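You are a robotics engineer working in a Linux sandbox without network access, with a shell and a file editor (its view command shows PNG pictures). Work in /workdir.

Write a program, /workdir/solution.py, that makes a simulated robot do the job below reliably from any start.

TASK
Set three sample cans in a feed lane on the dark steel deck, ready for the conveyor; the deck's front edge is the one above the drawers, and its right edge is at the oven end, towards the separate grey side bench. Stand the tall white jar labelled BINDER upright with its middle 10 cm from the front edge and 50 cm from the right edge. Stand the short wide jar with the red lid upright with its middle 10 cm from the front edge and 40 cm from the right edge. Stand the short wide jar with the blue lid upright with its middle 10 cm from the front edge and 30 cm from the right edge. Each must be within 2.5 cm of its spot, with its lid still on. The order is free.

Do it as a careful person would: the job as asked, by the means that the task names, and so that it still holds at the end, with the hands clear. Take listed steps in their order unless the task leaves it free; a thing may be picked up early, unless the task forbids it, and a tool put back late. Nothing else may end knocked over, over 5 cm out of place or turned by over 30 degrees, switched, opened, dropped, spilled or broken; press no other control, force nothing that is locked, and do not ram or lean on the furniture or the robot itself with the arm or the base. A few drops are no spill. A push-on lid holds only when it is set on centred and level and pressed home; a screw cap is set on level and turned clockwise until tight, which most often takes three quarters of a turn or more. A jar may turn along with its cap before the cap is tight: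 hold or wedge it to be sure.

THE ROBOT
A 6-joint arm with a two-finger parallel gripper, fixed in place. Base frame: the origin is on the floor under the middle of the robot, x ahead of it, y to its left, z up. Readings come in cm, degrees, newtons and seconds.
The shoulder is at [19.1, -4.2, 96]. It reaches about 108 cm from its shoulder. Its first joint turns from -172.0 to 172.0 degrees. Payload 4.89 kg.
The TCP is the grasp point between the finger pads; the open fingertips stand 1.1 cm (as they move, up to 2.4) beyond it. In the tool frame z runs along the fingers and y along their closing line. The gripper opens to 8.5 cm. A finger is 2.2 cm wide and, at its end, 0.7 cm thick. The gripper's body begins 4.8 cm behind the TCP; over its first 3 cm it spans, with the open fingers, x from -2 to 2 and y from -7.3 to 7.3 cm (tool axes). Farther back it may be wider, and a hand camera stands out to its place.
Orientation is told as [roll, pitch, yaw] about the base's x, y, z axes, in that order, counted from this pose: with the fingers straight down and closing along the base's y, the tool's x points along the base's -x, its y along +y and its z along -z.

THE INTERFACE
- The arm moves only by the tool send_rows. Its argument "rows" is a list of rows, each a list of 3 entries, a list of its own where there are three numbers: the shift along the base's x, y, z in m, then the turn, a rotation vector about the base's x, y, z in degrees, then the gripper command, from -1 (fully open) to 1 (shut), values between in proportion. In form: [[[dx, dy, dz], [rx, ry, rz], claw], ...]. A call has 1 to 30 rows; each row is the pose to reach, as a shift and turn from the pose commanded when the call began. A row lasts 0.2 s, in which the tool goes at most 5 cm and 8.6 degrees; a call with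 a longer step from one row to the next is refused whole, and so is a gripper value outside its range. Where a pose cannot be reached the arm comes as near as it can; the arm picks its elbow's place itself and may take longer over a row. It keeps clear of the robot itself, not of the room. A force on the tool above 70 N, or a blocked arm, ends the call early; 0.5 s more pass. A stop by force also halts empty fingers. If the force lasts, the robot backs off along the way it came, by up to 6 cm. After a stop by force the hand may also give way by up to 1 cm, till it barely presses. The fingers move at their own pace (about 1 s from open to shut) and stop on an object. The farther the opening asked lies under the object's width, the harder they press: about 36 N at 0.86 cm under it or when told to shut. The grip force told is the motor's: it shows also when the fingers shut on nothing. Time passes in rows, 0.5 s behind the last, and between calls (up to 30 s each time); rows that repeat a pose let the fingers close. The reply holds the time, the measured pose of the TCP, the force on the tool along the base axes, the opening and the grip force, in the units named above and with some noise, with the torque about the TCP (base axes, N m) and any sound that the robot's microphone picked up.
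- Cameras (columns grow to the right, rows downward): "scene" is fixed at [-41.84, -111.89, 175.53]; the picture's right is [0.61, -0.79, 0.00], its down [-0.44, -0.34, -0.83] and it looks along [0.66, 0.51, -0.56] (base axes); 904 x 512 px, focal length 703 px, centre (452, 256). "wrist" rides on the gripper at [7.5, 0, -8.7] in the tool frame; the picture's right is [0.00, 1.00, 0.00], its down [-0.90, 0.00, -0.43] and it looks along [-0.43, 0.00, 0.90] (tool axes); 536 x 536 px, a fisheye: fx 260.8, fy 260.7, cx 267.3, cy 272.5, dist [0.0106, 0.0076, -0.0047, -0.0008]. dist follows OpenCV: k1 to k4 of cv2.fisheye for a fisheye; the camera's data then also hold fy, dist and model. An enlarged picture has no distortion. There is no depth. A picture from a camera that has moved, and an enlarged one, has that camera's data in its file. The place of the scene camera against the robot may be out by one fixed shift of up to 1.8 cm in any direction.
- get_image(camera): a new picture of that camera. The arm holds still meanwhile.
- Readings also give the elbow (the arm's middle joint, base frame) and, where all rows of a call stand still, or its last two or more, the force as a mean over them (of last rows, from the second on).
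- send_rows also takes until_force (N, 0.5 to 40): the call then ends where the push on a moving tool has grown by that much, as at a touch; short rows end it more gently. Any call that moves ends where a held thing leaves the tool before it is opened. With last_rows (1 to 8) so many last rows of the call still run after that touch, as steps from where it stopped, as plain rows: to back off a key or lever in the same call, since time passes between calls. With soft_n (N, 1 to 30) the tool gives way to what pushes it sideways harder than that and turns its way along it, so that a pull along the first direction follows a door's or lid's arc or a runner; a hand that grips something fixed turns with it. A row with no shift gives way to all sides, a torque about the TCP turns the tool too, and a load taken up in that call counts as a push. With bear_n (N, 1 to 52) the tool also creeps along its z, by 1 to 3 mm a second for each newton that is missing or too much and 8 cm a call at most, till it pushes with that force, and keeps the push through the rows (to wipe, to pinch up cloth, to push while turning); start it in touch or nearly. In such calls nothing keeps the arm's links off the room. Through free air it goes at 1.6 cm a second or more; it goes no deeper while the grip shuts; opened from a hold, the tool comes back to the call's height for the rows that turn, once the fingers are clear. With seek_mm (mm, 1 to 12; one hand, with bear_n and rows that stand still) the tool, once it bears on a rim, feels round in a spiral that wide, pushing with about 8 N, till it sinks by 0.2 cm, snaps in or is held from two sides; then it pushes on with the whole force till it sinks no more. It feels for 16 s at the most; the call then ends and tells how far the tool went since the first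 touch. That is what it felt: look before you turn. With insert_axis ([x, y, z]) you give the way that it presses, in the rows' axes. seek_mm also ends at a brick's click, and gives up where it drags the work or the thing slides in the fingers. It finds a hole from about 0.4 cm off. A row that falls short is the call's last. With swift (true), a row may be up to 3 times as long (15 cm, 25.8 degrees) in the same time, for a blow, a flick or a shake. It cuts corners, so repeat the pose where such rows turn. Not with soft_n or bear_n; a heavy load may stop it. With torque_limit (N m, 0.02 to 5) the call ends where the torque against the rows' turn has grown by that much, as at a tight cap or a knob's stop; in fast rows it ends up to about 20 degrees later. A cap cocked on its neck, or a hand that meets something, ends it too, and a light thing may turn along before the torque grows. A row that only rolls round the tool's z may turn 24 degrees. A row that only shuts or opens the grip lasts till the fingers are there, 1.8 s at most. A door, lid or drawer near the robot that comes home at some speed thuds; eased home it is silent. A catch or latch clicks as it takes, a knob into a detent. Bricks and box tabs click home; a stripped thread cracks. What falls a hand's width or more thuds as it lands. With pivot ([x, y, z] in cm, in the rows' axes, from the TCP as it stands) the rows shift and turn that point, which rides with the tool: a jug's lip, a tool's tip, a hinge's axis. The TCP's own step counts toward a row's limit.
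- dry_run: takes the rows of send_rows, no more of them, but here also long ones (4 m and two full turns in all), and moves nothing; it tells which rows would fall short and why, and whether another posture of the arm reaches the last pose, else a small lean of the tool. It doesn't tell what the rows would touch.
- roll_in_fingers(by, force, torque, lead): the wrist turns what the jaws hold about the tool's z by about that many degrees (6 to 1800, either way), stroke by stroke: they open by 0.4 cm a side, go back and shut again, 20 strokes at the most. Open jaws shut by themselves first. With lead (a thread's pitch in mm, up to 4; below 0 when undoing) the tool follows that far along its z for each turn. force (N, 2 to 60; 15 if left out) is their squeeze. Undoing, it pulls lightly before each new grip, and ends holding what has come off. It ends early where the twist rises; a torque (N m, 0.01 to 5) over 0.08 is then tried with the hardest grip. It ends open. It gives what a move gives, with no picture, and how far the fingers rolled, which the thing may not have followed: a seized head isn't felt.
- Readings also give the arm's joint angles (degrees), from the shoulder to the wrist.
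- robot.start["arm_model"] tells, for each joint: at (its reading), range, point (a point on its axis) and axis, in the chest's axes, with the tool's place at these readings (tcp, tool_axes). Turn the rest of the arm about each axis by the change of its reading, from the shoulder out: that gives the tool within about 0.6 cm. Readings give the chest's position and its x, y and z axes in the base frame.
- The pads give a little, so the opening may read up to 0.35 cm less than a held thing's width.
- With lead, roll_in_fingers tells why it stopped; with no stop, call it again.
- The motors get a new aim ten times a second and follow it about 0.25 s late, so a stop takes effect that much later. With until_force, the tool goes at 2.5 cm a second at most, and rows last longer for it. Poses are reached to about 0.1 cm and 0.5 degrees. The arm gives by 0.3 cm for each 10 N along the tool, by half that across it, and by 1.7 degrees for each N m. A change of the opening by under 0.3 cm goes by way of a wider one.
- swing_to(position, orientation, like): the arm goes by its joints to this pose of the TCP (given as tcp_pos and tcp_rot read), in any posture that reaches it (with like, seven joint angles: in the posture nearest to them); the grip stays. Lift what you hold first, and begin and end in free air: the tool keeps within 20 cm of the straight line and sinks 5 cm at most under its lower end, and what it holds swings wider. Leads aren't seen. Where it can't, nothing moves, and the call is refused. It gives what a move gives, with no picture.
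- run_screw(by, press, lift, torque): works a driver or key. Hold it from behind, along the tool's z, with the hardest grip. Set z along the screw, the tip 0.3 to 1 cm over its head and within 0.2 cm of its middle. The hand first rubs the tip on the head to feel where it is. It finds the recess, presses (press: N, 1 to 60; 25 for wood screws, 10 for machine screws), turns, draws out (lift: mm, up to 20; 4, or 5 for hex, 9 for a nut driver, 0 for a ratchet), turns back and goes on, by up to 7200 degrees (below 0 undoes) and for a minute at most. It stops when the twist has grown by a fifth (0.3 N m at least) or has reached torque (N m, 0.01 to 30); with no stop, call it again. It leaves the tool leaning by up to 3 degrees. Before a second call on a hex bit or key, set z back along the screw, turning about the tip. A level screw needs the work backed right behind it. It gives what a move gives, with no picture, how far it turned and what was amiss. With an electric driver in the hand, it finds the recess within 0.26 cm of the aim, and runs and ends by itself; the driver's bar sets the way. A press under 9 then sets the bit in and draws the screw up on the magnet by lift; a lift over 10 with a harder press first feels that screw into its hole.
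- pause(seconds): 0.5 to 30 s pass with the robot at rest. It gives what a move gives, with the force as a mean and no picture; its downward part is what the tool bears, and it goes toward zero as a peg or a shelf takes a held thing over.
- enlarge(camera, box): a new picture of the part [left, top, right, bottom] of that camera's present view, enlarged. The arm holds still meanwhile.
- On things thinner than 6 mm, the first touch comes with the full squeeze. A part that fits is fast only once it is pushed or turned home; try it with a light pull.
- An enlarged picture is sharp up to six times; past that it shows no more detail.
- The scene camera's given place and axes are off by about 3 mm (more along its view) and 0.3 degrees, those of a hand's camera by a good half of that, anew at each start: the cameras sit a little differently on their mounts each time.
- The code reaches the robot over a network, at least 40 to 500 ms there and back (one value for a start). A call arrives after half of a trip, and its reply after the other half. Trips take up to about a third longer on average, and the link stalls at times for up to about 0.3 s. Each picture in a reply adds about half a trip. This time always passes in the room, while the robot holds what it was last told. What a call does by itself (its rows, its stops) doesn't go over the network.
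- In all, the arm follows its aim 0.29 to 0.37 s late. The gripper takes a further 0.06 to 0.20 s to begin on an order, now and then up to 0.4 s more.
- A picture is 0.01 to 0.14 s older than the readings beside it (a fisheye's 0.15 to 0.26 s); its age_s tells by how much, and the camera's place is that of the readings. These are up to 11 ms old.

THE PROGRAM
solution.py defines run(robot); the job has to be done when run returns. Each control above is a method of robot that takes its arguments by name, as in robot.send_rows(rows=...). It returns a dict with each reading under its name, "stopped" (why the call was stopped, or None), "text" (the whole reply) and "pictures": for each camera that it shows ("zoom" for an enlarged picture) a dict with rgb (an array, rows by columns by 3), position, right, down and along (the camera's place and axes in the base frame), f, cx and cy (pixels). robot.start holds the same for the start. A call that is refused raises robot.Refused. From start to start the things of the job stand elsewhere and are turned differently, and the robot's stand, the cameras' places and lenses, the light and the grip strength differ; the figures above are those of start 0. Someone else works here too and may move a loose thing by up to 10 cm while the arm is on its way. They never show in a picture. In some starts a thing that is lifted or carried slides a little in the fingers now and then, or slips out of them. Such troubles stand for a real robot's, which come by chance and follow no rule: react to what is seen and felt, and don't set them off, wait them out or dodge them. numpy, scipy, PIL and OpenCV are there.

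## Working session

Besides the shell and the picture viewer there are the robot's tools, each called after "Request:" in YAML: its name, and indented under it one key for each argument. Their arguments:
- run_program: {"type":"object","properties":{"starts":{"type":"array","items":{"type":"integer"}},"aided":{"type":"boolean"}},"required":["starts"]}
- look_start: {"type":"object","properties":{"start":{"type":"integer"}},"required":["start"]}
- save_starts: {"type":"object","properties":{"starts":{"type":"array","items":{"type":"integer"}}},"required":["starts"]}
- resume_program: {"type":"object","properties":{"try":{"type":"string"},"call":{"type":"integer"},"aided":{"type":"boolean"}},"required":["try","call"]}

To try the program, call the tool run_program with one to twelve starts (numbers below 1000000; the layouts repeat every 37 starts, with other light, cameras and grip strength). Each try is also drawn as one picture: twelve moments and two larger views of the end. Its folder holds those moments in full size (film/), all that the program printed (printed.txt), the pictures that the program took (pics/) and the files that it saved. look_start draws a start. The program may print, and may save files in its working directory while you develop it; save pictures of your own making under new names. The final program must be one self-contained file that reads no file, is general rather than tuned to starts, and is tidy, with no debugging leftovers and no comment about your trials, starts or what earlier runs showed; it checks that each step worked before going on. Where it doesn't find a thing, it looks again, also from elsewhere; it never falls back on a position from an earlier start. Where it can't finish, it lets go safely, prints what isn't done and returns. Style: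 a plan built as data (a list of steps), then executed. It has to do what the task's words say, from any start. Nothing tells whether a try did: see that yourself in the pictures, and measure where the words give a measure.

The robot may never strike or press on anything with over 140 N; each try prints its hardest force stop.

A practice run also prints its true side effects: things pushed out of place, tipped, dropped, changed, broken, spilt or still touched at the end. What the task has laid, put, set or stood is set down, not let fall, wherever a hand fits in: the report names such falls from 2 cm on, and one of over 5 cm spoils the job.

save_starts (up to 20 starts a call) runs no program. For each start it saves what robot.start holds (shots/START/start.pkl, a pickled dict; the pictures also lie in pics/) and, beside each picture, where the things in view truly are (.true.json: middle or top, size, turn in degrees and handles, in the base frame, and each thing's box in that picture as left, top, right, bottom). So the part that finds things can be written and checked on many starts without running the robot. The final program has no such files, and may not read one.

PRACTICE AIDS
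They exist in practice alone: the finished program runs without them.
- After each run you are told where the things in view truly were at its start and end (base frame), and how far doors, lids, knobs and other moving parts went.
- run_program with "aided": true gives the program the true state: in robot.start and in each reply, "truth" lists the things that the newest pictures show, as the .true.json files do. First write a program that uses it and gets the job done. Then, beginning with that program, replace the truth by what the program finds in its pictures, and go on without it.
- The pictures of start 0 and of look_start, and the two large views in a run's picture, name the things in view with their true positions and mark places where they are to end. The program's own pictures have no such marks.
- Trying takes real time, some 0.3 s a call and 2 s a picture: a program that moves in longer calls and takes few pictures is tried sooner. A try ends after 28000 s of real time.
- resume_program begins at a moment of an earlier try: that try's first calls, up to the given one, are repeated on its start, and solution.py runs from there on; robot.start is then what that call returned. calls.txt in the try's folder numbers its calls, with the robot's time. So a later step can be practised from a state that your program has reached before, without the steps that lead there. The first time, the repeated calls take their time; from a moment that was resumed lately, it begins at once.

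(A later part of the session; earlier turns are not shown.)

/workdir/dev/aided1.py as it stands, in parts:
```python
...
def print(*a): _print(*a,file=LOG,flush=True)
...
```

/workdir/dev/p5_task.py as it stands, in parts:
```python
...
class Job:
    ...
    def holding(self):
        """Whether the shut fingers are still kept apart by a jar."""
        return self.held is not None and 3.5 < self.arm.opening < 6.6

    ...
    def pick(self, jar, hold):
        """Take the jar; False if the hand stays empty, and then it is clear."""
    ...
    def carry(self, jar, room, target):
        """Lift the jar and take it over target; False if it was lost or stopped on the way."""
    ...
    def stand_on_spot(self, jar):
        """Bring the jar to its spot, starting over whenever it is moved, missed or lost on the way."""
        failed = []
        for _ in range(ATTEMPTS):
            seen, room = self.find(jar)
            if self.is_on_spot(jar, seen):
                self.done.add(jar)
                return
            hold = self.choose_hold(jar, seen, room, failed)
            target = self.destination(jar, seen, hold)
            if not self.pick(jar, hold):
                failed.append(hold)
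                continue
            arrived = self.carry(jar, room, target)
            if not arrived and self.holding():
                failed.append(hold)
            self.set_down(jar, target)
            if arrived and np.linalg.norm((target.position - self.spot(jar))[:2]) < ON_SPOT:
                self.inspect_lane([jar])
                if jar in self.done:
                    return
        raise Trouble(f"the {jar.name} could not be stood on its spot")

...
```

View /tmp/m510003.png

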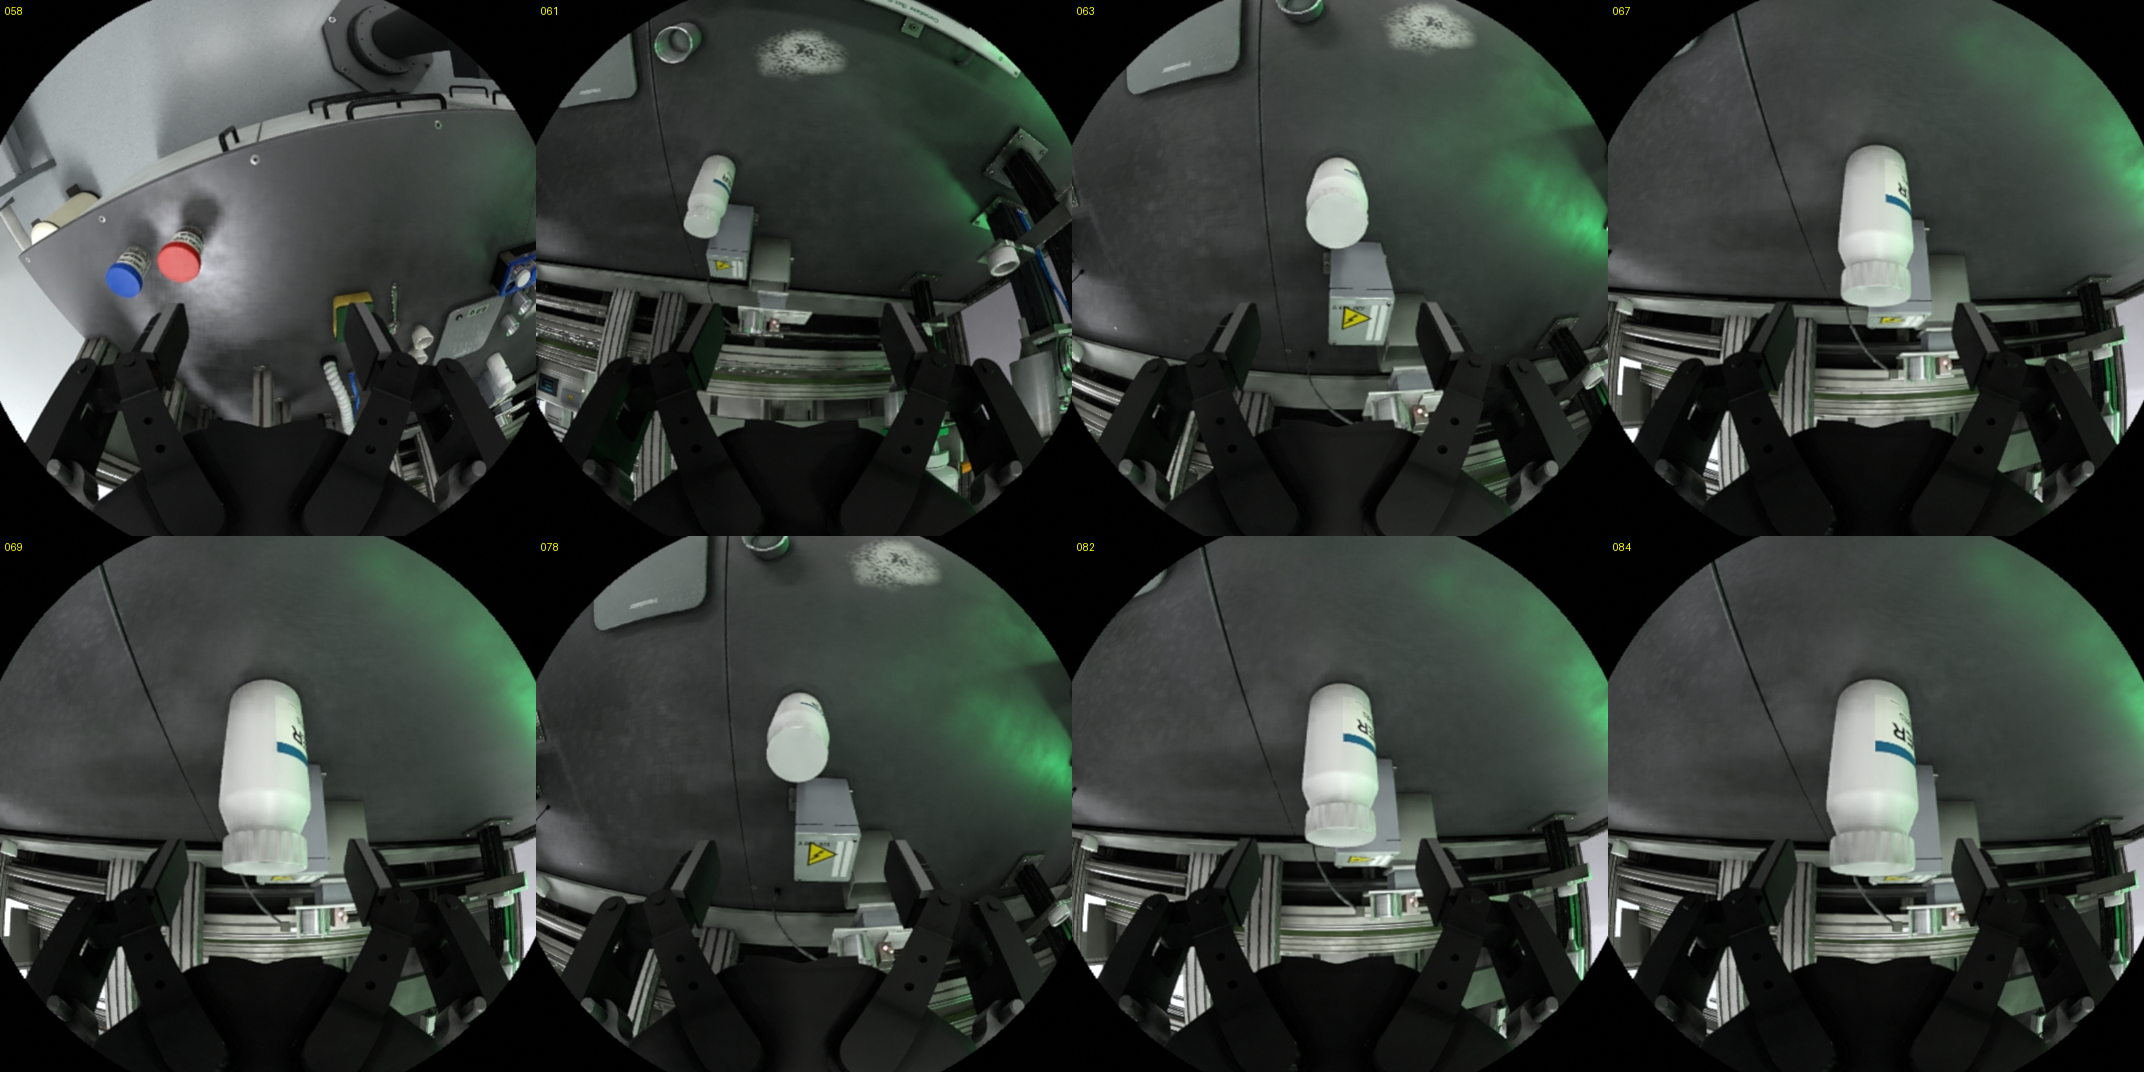

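```bash
cd /workdir; ls runs/024_start510003/film; cat runs/024_start510003/pics/069_wrist.json
```

```text
00_0s.png
01_15s.png
02_29s.png
03_45s.png
04_59s.png
05_71s.png
06_86s.png
07_100s.png
08_117s.png
09_142s.png
10_160s.png
11_170s.png
{"position": [79.93, 3.24, 95.79], "right": [-0.0439, 0.999, 0.0019], "down": [0.3805, 0.015, 0.9247], "along": [0.9238, 0.0414, -0.3808], "f": 260.8, "cx": 267.3, "cy": 272.5, "fy": 260.7, "dist": [0.0106, 0.0076, -0.0047, -0.0008], "model": "fisheye", "age_s": 0.231}# notes (dev only)
```

```bash
cd /workdir; cat dev/mk.sh; cat dev/p9_dev.py; dev/mk.sh; wc -l solution.py
```

```text
#!/bin/bash
cd /workdir/dev
if [ "$1" = final ]; then cat p1_head.py p2_vision.py p3_deck.py p4_arm.py p5_task.py > ../solution.py
else cat p1_head.py p2_vision.py p3_deck.py p4_arm.py p5_task.py p9_dev.py $1 > ../solution.py; fi
python3 -m py_compile ../solution.py && rm -rf ../__pycache__


# ---- development logging
import pickle as _pk
_LOG = open("log.txt", "w")
np.set_printoptions(precision=2, suppress=True, linewidth=200)
def _log(*a): print(*a, file=_LOG, flush=True)
_N = [0]
class _Spy:
    def __init__(s, r): s._r = r; s.start = r.start; s.Refused = r.Refused
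    def __getattr__(s, n):
        f = getattr(s._r, n)
        def call(**k):
            r = f(**k); _N[0] += 1
            if "pictures" in r and r["pictures"]:
                _pk.dump(r, open("%03d.pkl" % _N[0], "wb"))
                _log(_N[0], n, k, [(t["name"][:4], t["centre"], t["tilt"]) for t in r.get("truth", []) if t["name"].endswith(" jar")])
            elif "tcp_pos" in r:
                _log(_N[0], n, len(k.get("rows", [])), "t", r["clock"], r["tcp_pos"], r["tcp_rot"], "F", r["wrist_force"], "w", r["gripper_width"], r["gripper_force"], r["stopped"] or "", [l for l in r["text"].split("\n") if "sound" in l or "heard" in l] or "")
                if r["stopped"] and "as much as was asked" not in r["stopped"]: print("STOP", _N[0], r["tcp_pos"], r["stopped"][:90])
            return r
        return call
def _trace(cls, name, show=False):
    f = getattr(cls, name)
    def g(self, *a, **k):
        r = f(self, *a, **k)
        _log("   ", name, a[0].colour if a and isinstance(a[0], Jar) else "", "->", r[0] if isinstance(r, tuple) else r)
        if show and not r: print("!", name, a[0].colour, "call", _N[0])
        return r
    setattr(cls, name, g)
for _n in ("sight", "choose_hold", "drift"): _trace(Job, _n)
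for _n in ("pick", "carry"): _trace(Job, _n, True)
_md = Job.measure_deck
def _m(self):
    _md(self); _log("DECK", self.deck); print("deck", self.deck.corner[:2], "yaw %.2f" % np.degrees(self.deck.inward[1]))
Job.measure_deck = _m
_run = run
def run(robot): _run(_Spy(robot))
957 solution.py
```

Request:
run_program:
  starts: [510003]

```text
start 510003: the program ran to its end; ended at 147 s after 65 calls; force stops 0; side effects: none; picture: runs/025_start510003/film.png
truly, at the start (base frame, cm): binder jar middle [95.9, 3.8, 86.6], turned 173.0 degrees; front deck strip top [34.0, -25.0, 80.0], turned -90.0 degrees; iron ore jar middle [51.5, -20.5, 83.1], turned -90.0 degrees; limestone jar middle [51.5, -29.0, 83.1], turned -90.0 degrees
truly, at the end (base frame, cm): binder jar middle [31.1, -57.7, 86.6], turned 113.0 degrees; front deck strip top [34.0, -25.0, 80.0], turned -90.0 degrees; iron ore jar middle [30.7, -67.7, 83.1], turned -136.0 degrees; limestone jar middle [31.1, -77.6, 83.1], turned -130.0 degrees; jar cap middle [31.1, -57.7, 92.6], turned 113.0 degrees; jar lid middle [30.7, -67.7, 85.9], turned -136.0 degrees; jar lid middle [31.1, -77.6, 85.9], turned -130.0 degrees; sponge middle [53.0, -46.5, 81.6]; oven door middle [63.6, -72.1, 114.4], turned to 0.0 degrees (shut 0.0, open 110.0); sample spoon middle [55.0, -38.0, 80.7], turned 0.0 degrees
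truly, parts that move: bench scale tare button slides from 0 (shut) to 2 (open) mm: -0 at the start, -0 to -0 on the way, -0 at the end; oven door turns from 0 (shut) to 110 (open) degrees: 0 at the start, 0 to 0 on the way, 0 at the end; oven temperature dial turns from 0 (shut) to 270 (open) degrees: 0 at the start, 0 to 0 on the way, 0 at the end; oven switch turns from 0 (shut) to 60 (open) degrees: 0 at the start, 0 to 0 on the way, 0 at the end; emergency stop button slides from 0 (shut) to 8 (open) mm: 0 at the start, 0 to 0 on the way, 0 at the end; dose button slides from 0 (shut) to 4 (open) mm: -0 at the start, -0 to -0 on the way, -0 at the end; front mixer button slides from 0 (shut) to 4 (open) mm: -0 at the start, -0 to -0 on the way, -0 at the end; grams dial turns from 0 (shut) to 100 (open) degrees: 0 at the start, 0 to 0 on the way, 0 at the end
deck [  20.91 -107.23] yaw 0.20
The jar with the blue lid stands on its spot.
The jar with the red lid stands on its spot.
The BINDER jar stands on its spot.
```

```bash
cd /workdir; python3 - <<'E'
p='dev/p5_task.py'; s=open(p).read()
old='''            if not self.pick(jar, hold):
                failed.append(hold)
                continue
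            arrived = self.carry(jar, room, target)
            if not arrived and self.holding():
                failed.append(hold)
'''
new='''            if not self.pick(jar, hold):
                print(f"The hand did not get hold of the {jar.name}.")
                failed.append(hold)
                continue
            arrived = self.carry(jar, room, target)
            if not self.holding():
                print(f"The {jar.name} slipped out of the fingers.")
            elif not arrived:
                print(f"The hand was stopped on its way with the {jar.name}.")
                failed.append(hold)
'''
assert s.count(old)==1
open(p,'w').write(s.replace(old,new))
E
dev/mk.sh final; diff solution.py dev/final_v1.py; cp solution.py dev/final_v2.py
```

```text
878d877
<                 print(f"The hand did not get hold of the {jar.name}.")
882,885c881
<             if not self.holding():
<                 print(f"The {jar.name} slipped out of the fingers.")
<             elif not arrived:
<                 print(f"The hand was stopped on its way with the {jar.name}.")
---
>             if not arrived and self.holding():
```

Request:
run_program:
  starts: [510012,510013,510014,510015,510016,510017,510018,510019,510020,510021,510022,510023]

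```text
start 510012: the program ran to its end; ended at 167 s after 65 calls; force stops 0; side effects: none; picture: runs/026_start510012/film.png
truly, at the start (base frame, cm): binder jar middle [101.2, 10.2, 86.6], turned 177.0 degrees; front deck strip top [39.0, -30.0, 80.0], turned -90.0 degrees; iron ore jar middle [56.5, -25.3, 83.1], turned -90.0 degrees; limestone jar middle [56.5, -33.8, 83.1], turned -90.0 degrees; vial cap middle [55.1, -16.1, 86.5], turned -90.0 degrees; vial cap middle [55.1, -11.9, 86.5], turned -90.0 degrees; vial cap middle [55.1, -7.7, 86.5], turned -90.0 degrees; jar lid middle [56.5, -25.3, 85.9], turned -90.0 degrees; rejected sample vial middle [55.1, -16.1, 83.5], turned -90.0 degrees; vial cap middle [55.1, -3.5, 86.5], turned -90.0 degrees; dosed sample vial middle [55.1, -11.9, 83.5], turned -90.0 degrees; sample vial middle [55.1, -7.7, 83.5], turned -90.0 degrees; small vial rack middle [57.2, -9.8, 82.1], turned -90.0 degrees; sample vial middle [55.1, -3.5, 83.5], turned -90.0 degrees; blank vial middle [59.3, -7.7, 83.5], turned -90.0 degrees; jar lid middle [56.5, -33.8, 85.9], turned -90.0 degrees
truly, at the end (base frame, cm): binder jar middle [36.0, -63.2, 86.6], turned 111.0 degrees; front deck strip top [39.0, -30.0, 80.0], turned -90.0 degrees; iron ore jar middle [35.9, -73.1, 83.1], turned -131.0 degrees; limestone jar middle [35.8, -82.9, 83.1], turned -126.0 degrees; jar cap middle [36.0, -63.2, 92.6], turned 111.0 degrees; jar lid middle [35.9, -73.1, 85.9], turned -131.0 degrees; jar lid middle [35.8, -82.9, 85.9], turned -126.0 degrees; sponge middle [58.0, -51.3, 81.6]; oven door middle [68.6, -77.1, 114.4], turned to 0.0 degrees (shut 0.0, open 110.0); sample spoon middle [60.0, -42.8, 80.7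], turned 0.0 degrees
truly, parts that move: bench scale tare button slides from 0 (shut) to 2 (open) mm: -0 at the start, -0 to -0 on the way, -0 at the end; oven door turns from 0 (shut) to 110 (open) degrees: 0 at the start, 0 to 0 on the way, 0 at the end; oven temperature dial turns from 0 (shut) to 270 (open) degrees: 0 at the start, 0 to 0 on the way, 0 at the end; oven switch turns from 0 (shut) to 60 (open) degrees: 0 at the start, 0 to 0 on the way, 0 at the end; cup drawer slides from 0 (shut) to 400 (open) mm: 0 at the start, 0 to 0 on the way, 0 at the end; flux cupboard door turns from 0 (shut) to 110 (open) degrees: 0 at the start, 0 to 0 on the way, 0 at the end; emergency stop button slides from 0 (shut) to 8 (open) mm: 0 at the start, 0 to 0 on the way, 0 at the end; front mixer button slides from 0 (shut) to 4 (open) mm: -0 at the start, -0 to -0 on the way, -0 at the end
The jar with the blue lid stands on its spot.
The jar with the red lid stands on its spot.
The BINDER jar stands on its spot.

start 510013: the program ran to its end; ended at 237 s after 100 calls; force stops 0; side effects: none; picture: runs/026_start510013/film.png
truly, at the start (base frame, cm): binder jar middle [95.1, 3.7, 86.6], turned 95.0 degrees; front deck strip top [34.0, -35.0, 80.0], turned -90.0 degrees; iron ore jar middle [51.5, -31.3, 83.1], turned -90.0 degrees; limestone jar middle [51.5, -39.8, 83.1], turned -90.0 degrees; jar lid middle [51.5, -39.8, 85.9], turned -90.0 degrees; jar lid middle [51.5, -31.3, 85.9], turned -90.0 degrees; sponge middle [53.0, -57.3, 81.6]
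truly, at the end (base frame, cm): binder jar middle [30.8, -67.6, 86.6], turned 34.0 degrees; front deck strip top [34.0, -35.0, 80.0], turned -90.0 degrees; iron ore jar middle [30.9, -77.7, 83.1], turned -127.0 degrees; limestone jar middle [30.8, -87.8, 83.1], turned -123.0 degrees; jar cap middle [30.8, -67.6, 92.6], turned 34.0 degrees; jar lid middle [30.9, -77.7, 85.9], turned -127.0 degrees; jar lid middle [30.8, -87.8, 85.9], turned -123.0 degrees; sponge middle [53.0, -57.3, 81.6]; oven door middle [63.6, -82.1, 114.4], turned to 0.0 degrees (shut 0.0, open 110.0); sample spoon middle [55.0, -48.8, 80.7], turned 0.0 degrees
truly, parts that move: oven door turns from 0 (shut) to 110 (open) degrees: 0 at the start, 0 to 0 on the way, 0 at the end; oven temperature dial turns from 0 (shut) to 270 (open) degrees: 0 at the start, 0 to 0 on the way, 0 at the end; oven switch turns from 0 (shut) to 60 (open) degrees: 0 at the start, 0 to 0 on the way, 0 at the end; bench scale tare button slides from 0 (shut) to 2 (open) mm: -0 at the start, -0 to -0 on the way, -0 at the end; cup drawer slides from 0 (shut) to 400 (open) mm: 0 at the start, 0 to 0 on the way, 0 at the end; flux cupboard door turns from 0 (shut) to 110 (open) degrees: 0 at the start, 0 to 0 on the way, 0 at the end; emergency stop button slides from 0 (shut) to 8 (open) mm: 0 at the start, 0 to 0 on the way, 0 at the end; dose button slides from 0 (shut) to 4 (open) mm: -0 at the start, -0 to -0 on the way, -0 at the end
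The BINDER jar slipped out of the fingers.
stand_on_spot: something stands where the BINDER jar is to go
The jar with the blue lid stands on its spot.
The jar with the red lid stands on its spot.
The BINDER jar stands on its spot.

start 510014: the program ran to its end; ended at 147 s after 67 calls; force stops 0; side effects: none; picture: runs/026_start510014/film.png
truly, at the start (base frame, cm): binder jar middle [89.4, 25.0, 86.6], turned -121.0 degrees; front deck strip top [34.0, -25.0, 80.0], turned -90.0 degrees; iron ore jar middle [51.5, -28.3, 83.1], turned -90.0 degrees; limestone jar middle [51.5, -36.8, 83.1], turned -90.0 degrees; jar lid middle [51.5, -36.8, 85.9], turned -90.0 degrees; jar lid middle [51.5, -28.3, 85.9], turned -90.0 degrees; vial cap middle [50.1, -19.1, 86.5], turned -90.0 degrees; rejected sample vial middle [50.1, -19.1, 83.5], turned -90.0 degrees; vial cap middle [50.1, -14.9, 86.5], turned -90.0 degrees; bench scale tare button middle [61.9, -29.8, 81.9], slid to -0.0 (shut 0.0, open 0.2); dosed sample vial middle [50.1, -14.9, 83.5], turned -90.0 degrees; sample spoon middle [55.0, -45.8, 80.7], turned 0.0 degrees; vial cap middle [50.1, -10.7, 86.5], turned -90.0 degrees; porcelain crucible middle [64.0, -39.3, 82.0], turned -90.0 degrees; sponge middle [53.0, -54.3, 81.6]; small vial rack middle [52.2, -12.8, 82.1], turned -90.0 degrees
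truly, at the end (base frame, cm): binder jar middle [31.0, -57.8, 86.6], turned 170.0 degrees; front deck strip top [34.0, -25.0, 80.0], turned -90.0 degrees; iron ore jar middle [30.9, -67.7, 83.1], turned -129.0 degrees; limestone jar middle [31.0, -77.7, 83.1], turned -123.0 degrees; jar cap middle [31.0, -57.8, 92.6], turned 170.0 degrees; jar lid middle [30.9, -67.7, 85.9], turned -129.0 degrees; jar lid middle [31.0, -77.7, 85.9], turned -123.0 degrees; sponge middle [53.0, -54.3, 81.6]; sample spoon middle [55.0, -45.8, 80.7], turned 0.0 degrees; oven door middle [63.6, -72.1, 114.4], turned to 0.0 degrees (shut 0.0, open 110.0)
truly, parts that move: bench scale tare button slides from 0 (shut) to 2 (open) mm: -0 at the start, -0 to -0 on the way, -0 at the end; oven door turns from 0 (shut) to 110 (open) degrees: 0 at the start, 0 to 0 on the way, 0 at the end; oven temperature dial turns from 0 (shut) to 270 (open) degrees: 0 at the start, 0 to 0 on the way, 0 at the end; oven switch turns from 0 (shut) to 60 (open) degrees: 0 at the start, 0 to 0 on the way, 0 at the end; cup drawer slides from 0 (shut) to 400 (open) mm: 0 at the start, 0 to 0 on the way, 0 at the end; flux cupboard door turns from 0 (shut) to 110 (open) degrees: 0 at the start, 0 to 0 on the way, 0 at the end; emergency stop button slides from 0 (shut) to 8 (open) mm: 0 at the start, 0 to 0 on the way, 0 at the end; rear mixer button slides from 0 (shut) to 4 (open) mm: -0 at the start, -0 to -0 on the way, -0 at the end
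The jar with the blue lid stands on its spot.
The jar with the red lid stands on its spot.
The BINDER jar stands on its spot.

start 510015: the program ran to its end; ended at 178 s after 65 calls; force stops 0; side effects: none; picture: runs/026_start510015/film.png
truly, at the start (base frame, cm): binder jar middle [104.9, 25.7, 86.6], turned -1.0 degrees; front deck strip top [39.0, -35.0, 80.0], turned -90.0 degrees; iron ore jar middle [56.5, -30.5, 83.1], turned -90.0 degrees; limestone jar middle [56.5, -39.0, 83.1], turned -90.0 degrees; jar lid middle [56.5, -39.0, 85.9], turned -90.0 degrees; jar lid middle [56.5, -30.5, 85.9], turned -90.0 degrees; sponge middle [58.0, -56.5, 81.6]
truly, at the end (base frame, cm): binder jar middle [35.7, -67.9, 86.6], turned -82.0 degrees; front deck strip top [39.0, -35.0, 80.0], turned -90.0 degrees; iron ore jar middle [35.8, -78.0, 83.1], turned -127.0 degrees; limestone jar middle [35.7, -87.9, 83.1], turned -123.0 degrees; jar cap middle [35.7, -67.9, 92.6], turned -82.0 degrees; jar lid middle [35.8, -78.0, 85.9], turned -127.0 degrees; jar lid middle [35.7, -87.9, 85.9], turned -123.0 degrees; sponge middle [58.0, -56.5, 81.6]; oven door middle [68.6, -82.1, 114.4], turned to 0.0 degrees (shut 0.0, open 110.0); sample spoon middle [60.0, -48.0, 80.7], turned 0.0 degrees
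truly, parts that move: oven door turns from 0 (shut) to 110 (open) degrees: 0 at the start, 0 to 0 on the way, 0 at the end; oven temperature dial turns from 0 (shut) to 270 (open) degrees: 0 at the start, 0 to 0 on the way, 0 at the end; oven switch turns from 0 (shut) to 60 (open) degrees: 0 at the start, 0 to 0 on the way, 0 at the end; bench scale tare button slides from 0 (shut) to 2 (open) mm: -0 at the start, -0 to -0 on the way, -0 at the end; cup drawer slides from 0 (shut) to 400 (open) mm: 0 at the start, 0 to 0 on the way, 0 at the end; flux cupboard door turns from 0 (shut) to 110 (open) degrees: 0 at the start, 0 to 0 on the way, 0 at the end; emergency stop button slides from 0 (shut) to 8 (open) mm: 0 at the start, 0 to 0 on the way, 0 at the end; rear mixer button slides from 0 (shut) to 4 (open) mm: -0 at the start, -0 to -0 on the way, -0 at the end
The jar with the blue lid stands on its spot.
The jar with the red lid stands on its spot.
The BINDER jar stands on its spot.

start 510016: the program ran to its end; ended at 157 s after 65 calls; force stops 0; side effects: none; picture: runs/026_start510016/film.png
truly, at the start (base frame, cm): binder jar middle [86.5, 23.8, 86.6], turned -83.0 degrees; front deck strip top [34.0, -30.0, 80.0], turned -90.0 degrees; iron ore jar middle [51.5, -25.9, 83.1], turned -90.0 degrees; limestone jar middle [51.5, -34.4, 83.1], turned -90.0 degrees; jar lid middle [51.5, -34.4, 85.9], turned -90.0 degrees; jar lid middle [51.5, -25.9, 85.9], turned -90.0 degrees; sponge middle [53.0, -51.9, 81.6]; sample spoon middle [55.0, -43.4, 80.7], turned 0.0 degrees; vial cap middle [50.1, -16.7, 86.5], turned -90.0 degrees; porcelain crucible middle [64.0, -36.9, 82.0], turned -90.0 degrees; rejected sample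 vial middle [50.1, -16.7, 83.5], turned -90.0 degrees; oven door middle [63.6, -77.1, 114.4], turned to 0.0 degrees (shut 0.0, open 110.0); vial cap middle [50.1, -12.5, 86.5], turned -90.0 degrees
truly, at the end (base frame, cm): binder jar middle [31.0, -63.1, 86.6], turned -167.0 degrees; front deck strip top [34.0, -30.0, 80.0], turned -90.0 degrees; iron ore jar middle [30.9, -73.3, 83.1], turned -131.0 degrees; limestone jar middle [30.8, -83.0, 83.1], turned -127.0 degrees; jar cap middle [31.0, -63.1, 92.6], turned -167.0 degrees; jar lid middle [30.9, -73.3, 85.9], turned -131.0 degrees; jar lid middle [30.8, -83.0, 85.9], turned -127.0 degrees; sponge middle [53.0, -51.9, 81.6]; oven door middle [63.6, -77.1, 114.4], turned to 0.0 degrees (shut 0.0, open 110.0); sample spoon middle [55.0, -43.4, 80.7], turned 0.0 degrees
truly, parts that move: oven door turns from 0 (shut) to 110 (open) degrees: 0 at the start, 0 to 0 on the way, 0 at the end; bench scale tare button slides from 0 (shut) to 2 (open) mm: -0 at the start, -0 to -0 on the way, -0 at the end; oven temperature dial turns from 0 (shut) to 270 (open) degrees: 0 at the start, 0 to 0 on the way, 0 at the end; oven switch turns from 0 (shut) to 60 (open) degrees: 0 at the start, 0 to 0 on the way, 0 at the end; cup drawer slides from 0 (shut) to 400 (open) mm: 0 at the start, 0 to 0 on the way, 0 at the end; flux cupboard door turns from 0 (shut) to 110 (open) degrees: 0 at the start, 0 to 0 on the way, 0 at the end; emergency stop button slides from 0 (shut) to 8 (open) mm: 0 at the start, 0 to 0 on the way, 0 at the end; rear mixer button slides from 0 (shut) to 4 (open) mm: -0 at the start, -0 to -0 on the way, -0 at the end
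The jar with the blue lid stands on its spot.
The jar with the red lid stands on its spot.
The BINDER jar stands on its spot.

start 510017: the program ran to its end; ended at 176 s after 65 calls; force stops 0; side effects: none; picture: runs/026_start510017/film.png
truly, at the start (base frame, cm): binder jar middle [112.3, -8.5, 86.6], turned -179.0 degrees; front deck strip top [34.0, -30.0, 80.0], turned -90.0 degrees; iron ore jar middle [51.5, -33.2, 83.1], turned -90.0 degrees; limestone jar middle [51.5, -41.7, 83.1], turned -90.0 degrees; jar lid middle [51.5, -41.7, 85.9], turned -90.0 degrees; jar lid middle [51.5, -33.2, 85.9], turned -90.0 degrees; vial cap middle [50.1, -24.0, 86.5], turned -90.0 degrees; sponge middle [53.0, -59.2, 81.6]; sample spoon middle [55.0, -50.7, 80.7], turned 0.0 degrees; cup drawer middle [38.7, -35.6, 66.2], slid to 0.0 (shut 0.0, open 40.0)
truly, at the end (base frame, cm): binder jar middle [30.9, -63.2, 86.6], turned 97.0 degrees; front deck strip top [34.0, -30.0, 80.0], turned -90.0 degrees; iron ore jar middle [30.9, -73.0, 83.1], turned -126.0 degrees; limestone jar middle [30.8, -83.0, 83.1], turned -121.0 degrees; jar cap middle [30.9, -63.2, 92.6], turned 97.0 degrees; jar lid middle [30.9, -73.0, 85.9], turned -126.0 degrees; jar lid middle [30.8, -83.0, 85.9], turned -121.0 degrees; sponge middle [53.0, -59.2, 81.6]; sample spoon middle [55.0, -50.7, 80.7], turned 0.0 degrees; oven door middle [63.6, -77.1, 114.4], turned to 0.0 degrees (shut 0.0, open 110.0)
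truly, parts that move: cup drawer slides from 0 (shut) to 400 (open) mm: 0 at the start, 0 to 0 on the way, 0 at the end; bench scale tare button slides from 0 (shut) to 2 (open) mm: -0 at the start, -0 to -0 on the way, -0 at the end; rear mixer button slides from 0 (shut) to 4 (open) mm: -0 at the start, -0 to -0 on the way, -0 at the end; oven door turns from 0 (shut) to 110 (open) degrees: 0 at the start, 0 to 0 on the way, 0 at the end; oven temperature dial turns from 0 (shut) to 270 (open) degrees: 0 at the start, 0 to 0 on the way, 0 at the end; oven switch turns from 0 (shut) to 60 (open) degrees: 0 at the start, 0 to 0 on the way, 0 at the end; emergency stop button slides from 0 (shut) to 8 (open) mm: 0 at the start, 0 to 0 on the way, 0 at the end; flux cupboard door turns from 0 (shut) to 110 (open) degrees: 0 at the start, 0 to 0 on the way, 0 at the end
The jar with the blue lid stands on its spot.
The jar with the red lid stands on its spot.
The BINDER jar stands on its spot.

start 510018: the program ran to its end; ended at 152 s after 65 calls; force stops 0; side effects: none; picture: runs/026_start510018/film.png
truly, at the start (base frame, cm): binder jar middle [91.4, 20.9, 86.6], turned -16.0 degrees; front deck strip top [34.0, -25.0, 80.0], turned -90.0 degrees; iron ore jar middle [51.5, -21.1, 83.1], turned -90.0 degrees; limestone jar middle [51.5, -29.6, 83.1], turned -90.0 degrees; jar lid middle [51.5, -29.6, 85.9], turned -90.0 degrees; jar lid middle [51.5, -21.1, 85.9], turned -90.0 degrees; vial cap middle [50.1, -11.9, 86.5], turned -90.0 degrees; vial cap middle [50.1, -7.7, 86.5], turned -90.0 degrees; rejected sample vial middle [50.1, -11.9, 83.5], turned -90.0 degrees; dosed sample vial middle [50.1, -7.7, 83.5], turned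 -90.0 degrees; vial cap middle [50.1, -3.5, 86.5], turned -90.0 degrees; bench scale tare button middle [61.9, -22.6, 81.9], slid to -0.0 (shut 0.0, open 0.2); sample spoon middle [55.0, -38.6, 80.7], turned 0.0 degrees; sample vial middle [50.1, -3.5, 83.5], turned -90.0 degrees; small vial rack middle [52.2, -5.6, 82.1], turned -90.0 degrees; vial cap middle [50.1, 0.7, 86.5], turned -90.0 degrees
truly, at the end (base frame, cm): binder jar middle [31.2, -57.9, 86.6], turned -76.0 degrees; front deck strip top [34.0, -25.0, 80.0], turned -90.0 degrees; iron ore jar middle [31.0, -67.9, 83.1], turned -135.0 degrees; limestone jar middle [30.8, -77.8, 83.1], turned -129.0 degrees; jar cap middle [31.2, -57.9, 92.6], turned -76.0 degrees; jar lid middle [31.0, -67.9, 85.9], turned -135.0 degrees; jar lid middle [30.8, -77.8, 85.9], turned -129.0 degrees; sponge middle [53.0, -47.1, 81.6]; oven door middle [63.6, -72.1, 114.4], turned to 0.0 degrees (shut 0.0, open 110.0); sample spoon middle [55.0, -38.6, 80.7], turned 0.0 degrees
truly, parts that move: bench scale tare button slides from 0 (shut) to 2 (open) mm: -0 at the start, -0 to -0 on the way, -0 at the end; oven door turns from 0 (shut) to 110 (open) degrees: 0 at the start, 0 to 0 on the way, 0 at the end; oven temperature dial turns from 0 (shut) to 270 (open) degrees: 0 at the start, 0 to 0 on the way, 0 at the end; oven switch turns from 0 (shut) to 60 (open) degrees: 0 at the start, 0 to 0 on the way, 0 at the end; cup drawer slides from 0 (shut) to 400 (open) mm: 0 at the start, 0 to 0 on the way, 0 at the end; flux cupboard door turns from 0 (shut) to 110 (open) degrees: 0 at the start, 0 to 0 on the way, 0 at the end; emergency stop button slides from 0 (shut) to 8 (open) mm: 0 at the start, 0 to 0 on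 the way, 0 at the end; front mixer button slides from 0 (shut) to 4 (open) mm: -0 at the start, -0 to -0 on the way, -0 at the end
The jar with the blue lid stands on its spot.
The jar with the red lid stands on its spot.
The BINDER jar stands on its spot.

start 510019: the program ran to its end; ended at 141 s after 65 calls; force stops 0; side effects: none; picture: runs/026_start510019/film.png
truly, at the start (base frame, cm): binder jar middle [85.3, 13.2, 86.6], turned 127.0 degrees; front deck strip top [34.0, -25.0, 80.0], turned -90.0 degrees; iron ore jar middle [51.5, -25.8, 83.1], turned -90.0 degrees; limestone jar middle [51.5, -34.3, 83.1], turned -90.0 degrees; vial cap middle [50.1, -8.2, 86.5], turned -90.0 degrees; vial cap middle [50.1, -4.0, 86.5], turned -90.0 degrees; vial cap middle [50.1, -12.4, 86.5], turned -90.0 degrees; vial cap middle [50.1, -16.6, 86.5], turned -90.0 degrees; blank vial middle [54.3, -8.2, 83.5], turned -90.0 degrees; blank vial middle [54.3, -4.0, 83.5], turned -90.0 degrees; emergency stop button middle [61.0, 8.0, 87.4], slid to 0.0 (shut 0.0, open 0.8); sample vial middle [50.1, -4.0, 83.5], turned -90.0 degrees; rear mixer button middle [52.9, 7.6, 85.6], slid to -0.0 (shut 0.0, open 0.4); small vial rack middle [52.2, -10.3, 82.1], turned -90.0 degrees; rejected sample vial middle [50.1, -16.6, 83.5], turned -90.0 degrees; steel sample cup middle [65.0, -5.8, 82.0], turned -90.0 degrees
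truly, at the end (base frame, cm): binder jar middle [30.9, -58.2, 86.6], turned 5.0 degrees; front deck strip top [34.0, -25.0, 80.0], turned -90.0 degrees; iron ore jar middle [31.0, -68.2, 83.1], turned -131.0 degrees; limestone jar middle [30.9, -78.2, 83.1], turned -124.0 degrees; jar cap middle [30.9, -58.2, 92.6], turned 5.0 degrees; jar lid middle [31.0, -68.2, 85.9], turned -131.0 degrees; jar lid middle [30.9, -78.2, 85.9], turned -124.0 degrees; sponge middle [53.0, -51.8, 81.6]; sample spoon middle [55.0, -43.3, 80.7], turned 0.0 degrees; oven door middle [63.6, -72.1, 114.4], turned to 0.0 degrees (shut 0.0, open 110.0)
truly, parts that move: emergency stop button slides from 0 (shut) to 8 (open) mm: 0 at the start, 0 to 0 on the way, 0 at the end; rear mixer button slides from 0 (shut) to 4 (open) mm: -0 at the start, -0 to -0 on the way, -0 at the end; bench scale tare button slides from 0 (shut) to 2 (open) mm: -0 at the start, -0 to -0 on the way, -0 at the end; oven door turns from 0 (shut) to 110 (open) degrees: 0 at the start, 0 to 0 on the way, 0 at the end; oven temperature dial turns from 0 (shut) to 270 (open) degrees: 0 at the start, 0 to 0 on the way, 0 at the end; oven switch turns from 0 (shut) to 60 (open) degrees: 0 at the start, 0 to 0 on the way, 0 at the end; cup drawer slides from 0 (shut) to 400 (open) mm: 0 at the start, 0 to 0 on the way, 0 at the end; flux cupboard door turns from 0 (shut) to 110 (open) degrees: 0 at the start, 0 to 0 on the way, 0 at the end
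The jar with the blue lid stands on its spot.
The jar with the red lid stands on its spot.
The BINDER jar stands on its spot.

start 510020: the program ran to its end; ended at 139 s after 65 calls; force stops 0; side effects: none; picture: runs/026_start510020/film.png
truly, at the start (base frame, cm): binder jar middle [111.3, 11.2, 86.6], turned -46.0 degrees; front deck strip top [34.0, -40.0, 80.0], turned -90.0 degrees; iron ore jar middle [51.5, -36.4, 83.1], turned -90.0 degrees; limestone jar middle [51.5, -44.9, 83.1], turned -90.0 degrees; vial cap middle [50.1, -14.6, 86.5], turned -90.0 degrees; vial cap middle [50.1, -18.8, 86.5], turned -90.0 degrees; rear mixer button middle [52.9, -7.4, 85.6], slid to -0.0 (shut 0.0, open 0.4); vial cap middle [50.1, -23.0, 86.5], turned -90.0 degrees; sample vial middle [50.1, -14.6, 83.5], turned -90.0 degrees; front mixer button middle [52.9, -2.6, 85.6], slid to -0.0 (shut 0.0, open 0.4); sample vial middle [50.1, -18.8, 83.5], turned -90.0 degrees; emergency stop button middle [61.0, -7.0, 87.4], slid to 0.0 (shut 0.0, open 0.8); blank vial middle [54.3, -14.6, 83.5], turned -90.0 degrees; vial cap middle [50.1, -27.2, 86.5], turned -90.0 degrees; blank vial middle [54.3, -18.8, 83.5], turned -90.0 degrees; dosed sample vial middle [50.1, -23.0, 83.5], turned -90.0 degrees
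truly, at the end (base frame, cm): binder jar middle [30.4, -72.6, 86.6], turned -124.0 degrees; front deck strip top [34.0, -40.0, 80.0], turned -90.0 degrees; iron ore jar middle [30.5, -82.6, 83.1], turned -124.0 degrees; limestone jar middle [30.4, -92.7, 83.1], turned -122.0 degrees; jar cap middle [30.4, -72.6, 92.6], turned -124.0 degrees; jar lid middle [30.5, -82.6, 85.9], turned -124.0 degrees; jar lid middle [30.4, -92.7, 85.9], turned -122.0 degrees; sponge middle [53.0, -62.4, 81.6]; oven door middle [63.6, -87.1, 114.4], turned to 0.0 degrees (shut 0.0, open 110.0); sample spoon middle [55.0, -53.9, 80.7], turned 0.0 degrees
truly, parts that move: rear mixer button slides from 0 (shut) to 4 (open) mm: -0 at the start, -0 to -0 on the way, -0 at the end; front mixer button slides from 0 (shut) to 4 (open) mm: -0 at the start, -0 to -0 on the way, -0 at the end; emergency stop button slides from 0 (shut) to 8 (open) mm: 0 at the start, 0 to 0 on the way, 0 at the end; oven door turns from 0 (shut) to 110 (open) degrees: 0 at the start, 0 to 0 on the way, 0 at the end; oven temperature dial turns from 0 (shut) to 270 (open) degrees: 0 at the start, 0 to 0 on the way, 0 at the end; oven switch turns from 0 (shut) to 60 (open) degrees: 0 at the start, 0 to 0 on the way, 0 at the end; bench scale tare button slides from 0 (shut) to 2 (open) mm: -0 at the start, -0 to -0 on the way, -0 at the end; cup drawer slides from 0 (shut) to 400 (open) mm: 0 at the start, 0 to 0 on the way, 0 at the end
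The jar with the blue lid stands on its spot.
The jar with the red lid stands on its spot.
The BINDER jar stands on its spot.

start 510021: the program ran to its end; ended at 170 s after 78 calls; force stops 0; side effects: none; picture: runs/026_start510021/film.png
truly, at the start (base frame, cm): binder jar middle [91.9, 31.7, 86.6], turned 37.0 degrees; front deck strip top [34.0, -25.0, 80.0], turned -90.0 degrees; iron ore jar middle [51.5, -21.6, 83.1], turned -90.0 degrees; limestone jar middle [51.5, -30.1, 83.1], turned -90.0 degrees; vial cap middle [50.1, -12.4, 86.5], turned -90.0 degrees; jar lid middle [51.5, -21.6, 85.9], turned -90.0 degrees; vial cap middle [50.1, -8.2, 86.5], turned -90.0 degrees; vial cap middle [50.1, -4.0, 86.5], turned -90.0 degrees; jar lid middle [51.5, -30.1, 85.9], turned -90.0 degrees; rejected sample vial middle [50.1, -12.4, 83.5], turned -90.0 degrees; dosed sample vial middle [50.1, -8.2, 83.5], turned -90.0 degrees; vial cap middle [50.1, 0.2, 86.5], turned -90.0 degrees; sample vial middle [50.1, -4.0, 83.5], turned -90.0 degrees; small vial rack middle [52.2, -6.1, 82.1], turned -90.0 degrees; blank vial middle [54.3, -4.0, 83.5], turned -90.0 degrees; sample vial middle [50.1, 0.2, 83.5], turned -90.0 degrees
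truly, at the end (base frame, cm): binder jar middle [30.9, -57.7, 86.6], turned -61.0 degrees; front deck strip top [34.0, -25.0, 80.0], turned -90.0 degrees; iron ore jar middle [31.0, -67.9, 83.1], turned -134.0 degrees; limestone jar middle [30.9, -77.9, 83.1], turned -129.0 degrees; jar cap middle [30.9, -57.7, 92.6], turned -61.0 degrees; jar lid middle [31.0, -67.9, 85.9], turned -134.0 degrees; jar lid middle [30.9, -77.9, 85.9], turned -129.0 degrees; sponge middle [53.0, -47.6, 81.6]; oven door middle [63.6, -72.1, 114.4], turned to 0.0 degrees (shut 0.0, open 110.0); sample spoon middle [55.0, -39.1, 80.7], turned 0.0 degrees
truly, parts that move: bench scale tare button slides from 0 (shut) to 2 (open) mm: -0 at the start, -0 to -0 on the way, -0 at the end; oven door turns from 0 (shut) to 110 (open) degrees: 0 at the start, 0 to 0 on the way, 0 at the end; oven temperature dial turns from 0 (shut) to 270 (open) degrees: 0 at the start, 0 to 0 on the way, 0 at the end; oven switch turns from 0 (shut) to 60 (open) degrees: 0 at the start, 0 to 0 on the way, 0 at the end; cup drawer slides from 0 (shut) to 400 (open) mm: 0 at the start, 0 to 0 on the way, 0 at the end; flux cupboard door turns from 0 (shut) to 110 (open) degrees: 0 at the start, 0 to 0 on the way, 0 at the end; emergency stop button slides from 0 (shut) to 8 (open) mm: 0 at the start, 0 to 0 on the way, 0 at the end; rear mixer button slides from 0 (shut) to 4 (open) mm: -0 at the start, -0 to -0 on the way, -0 at the end
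The BINDER jar slipped out of the fingers.
The jar with the blue lid stands on its spot.
The jar with the red lid stands on its spot.
The BINDER jar stands on its spot.

start 510022: the program ran to its end; ended at 145 s after 65 calls; force stops 0; side effects: none; picture: runs/026_start510022/film.png
truly, at the start (base frame, cm): binder jar middle [99.2, -3.4, 86.6], turned 113.0 degrees; front deck strip top [34.0, -35.0, 80.0], turned -90.0 degrees; iron ore jar middle [51.5, -38.3, 83.1], turned -90.0 degrees; limestone jar middle [51.5, -46.8, 83.1], turned -90.0 degrees
truly, at the end (base frame, cm): binder jar middle [30.9, -67.5, 86.6], turned 40.0 degrees; front deck strip top [34.0, -35.0, 80.0], turned -90.0 degrees; iron ore jar middle [31.0, -77.8, 83.1], turned -122.0 degrees; limestone jar middle [30.8, -87.7, 83.1], turned -118.0 degrees; jar cap middle [30.9, -67.5, 92.6], turned 40.0 degrees; jar lid middle [31.0, -77.8, 85.9], turned -122.0 degrees; jar lid middle [30.8, -87.7, 85.9], turned -118.0 degrees; sponge middle [53.0, -64.3, 81.6]; sample spoon middle [55.0, -55.8, 80.7], turned 0.0 degrees; oven door middle [63.6, -82.1, 114.4], turned to 0.0 degrees (shut 0.0, open 110.0)
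truly, parts that move: oven door turns from 0 (shut) to 110 (open) degrees: 0 at the start, 0 to 0 on the way, 0 at the end; oven temperature dial turns from 0 (shut) to 270 (open) degrees: 0 at the start, 0 to 0 on the way, 0 at the end; oven switch turns from 0 (shut) to 60 (open) degrees: 0 at the start, 0 to 0 on the way, 0 at the end; bench scale tare button slides from 0 (shut) to 2 (open) mm: -0 at the start, -0 to -0 on the way, -0 at the end; cup drawer slides from 0 (shut) to 400 (open) mm: 0 at the start, 0 to 0 on the way, 0 at the end; flux cupboard door turns from 0 (shut) to 110 (open) degrees: 0 at the start, 0 to 0 on the way, 0 at the end; emergency stop button slides from 0 (shut) to 8 (open) mm: 0 at the start, 0 to 0 on the way, 0 at the end; grams dial turns from 0 (shut) to 100 (open) degrees: 0 at the start, 0 to 0 on the way, 0 at the end
The jar with the blue lid stands on its spot.
The jar with the red lid stands on its spot.
The BINDER jar stands on its spot.

start 510023: the program ran to its end; ended at 146 s after 65 calls; force stops 0; side effects: none; picture: runs/026_start510023/film.png
truly, at the start (base frame, cm): binder jar middle [106.6, 6.3, 86.6], turned 29.0 degrees; front deck strip top [39.0, -25.0, 80.0], turned -90.0 degrees; iron ore jar middle [56.5, -21.3, 83.1], turned -90.0 degrees; limestone jar middle [56.5, -29.8, 83.1], turned -90.0 degrees; jar lid middle [56.5, -29.8, 85.9], turned -90.0 degrees; jar lid middle [56.5, -21.3, 85.9], turned -90.0 degrees; vial cap middle [55.1, -12.1, 86.5], turned -90.0 degrees; vial cap middle [55.1, -7.9, 86.5], turned -90.0 degrees; rejected sample vial middle [55.1, -12.1, 83.5], turned -90.0 degrees; sponge middle [58.0, -47.3, 81.6]; sample spoon middle [60.0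, -38.8, 80.7], turned 0.0 degrees; dosed sample vial middle [55.1, -7.9, 83.5], turned -90.0 degrees; vial cap middle [55.1, -3.7, 86.5], turned -90.0 degrees; bench scale tare button middle [66.9, -22.8, 81.9], slid to -0.0 (shut 0.0, open 0.2); porcelain crucible middle [69.0, -32.3, 82.0], turned -90.0 degrees
truly, at the end (base frame, cm): binder jar middle [36.3, -58.0, 86.6], turned -35.0 degrees; front deck strip top [39.0, -25.0, 80.0], turned -90.0 degrees; iron ore jar middle [36.2, -67.9, 83.1], turned -135.0 degrees; limestone jar middle [36.2, -77.8, 83.1], turned -127.0 degrees; jar cap middle [36.3, -58.0, 92.6], turned -35.0 degrees; jar lid middle [36.2, -67.9, 85.9], turned -135.0 degrees; jar lid middle [36.2, -77.8, 85.9], turned -127.0 degrees; sponge middle [58.0, -47.3, 81.6]; oven door middle [68.6, -72.1, 114.4], turned to 0.0 degrees (shut 0.0, open 110.0); sample spoon middle [60.0, -38.8, 80.7], turned 0.0 degrees
truly, parts that move: bench scale tare button slides from 0 (shut) to 2 (open) mm: -0 at the start, -0 to -0 on the way, -0 at the end; oven door turns from 0 (shut) to 110 (open) degrees: 0 at the start, 0 to 0 on the way, 0 at the end; oven temperature dial turns from 0 (shut) to 270 (open) degrees: 0 at the start, 0 to 0 on the way, 0 at the end; oven switch turns from 0 (shut) to 60 (open) degrees: 0 at the start, 0 to 0 on the way, 0 at the end; flux cupboard door turns from 0 (shut) to 110 (open) degrees: 0 at the start, 0 to 0 on the way, 0 at the end; cup drawer slides from 0 (shut) to 400 (open) mm: 0 at the start, 0 to 0 on the way, 0 at the end; emergency stop button slides from 0 (shut) to 8 (open) mm: 0 at the start, 0 to 0 on the way, 0 at the end; front mixer button slides from 0 (shut) to 4 (open) mm: -0 at the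 start, -0 to -0 on the way, -0 at the end
The jar with the blue lid stands on its spot.
The jar with the red lid stands on its spot.
The BINDER jar stands on its spot.
```

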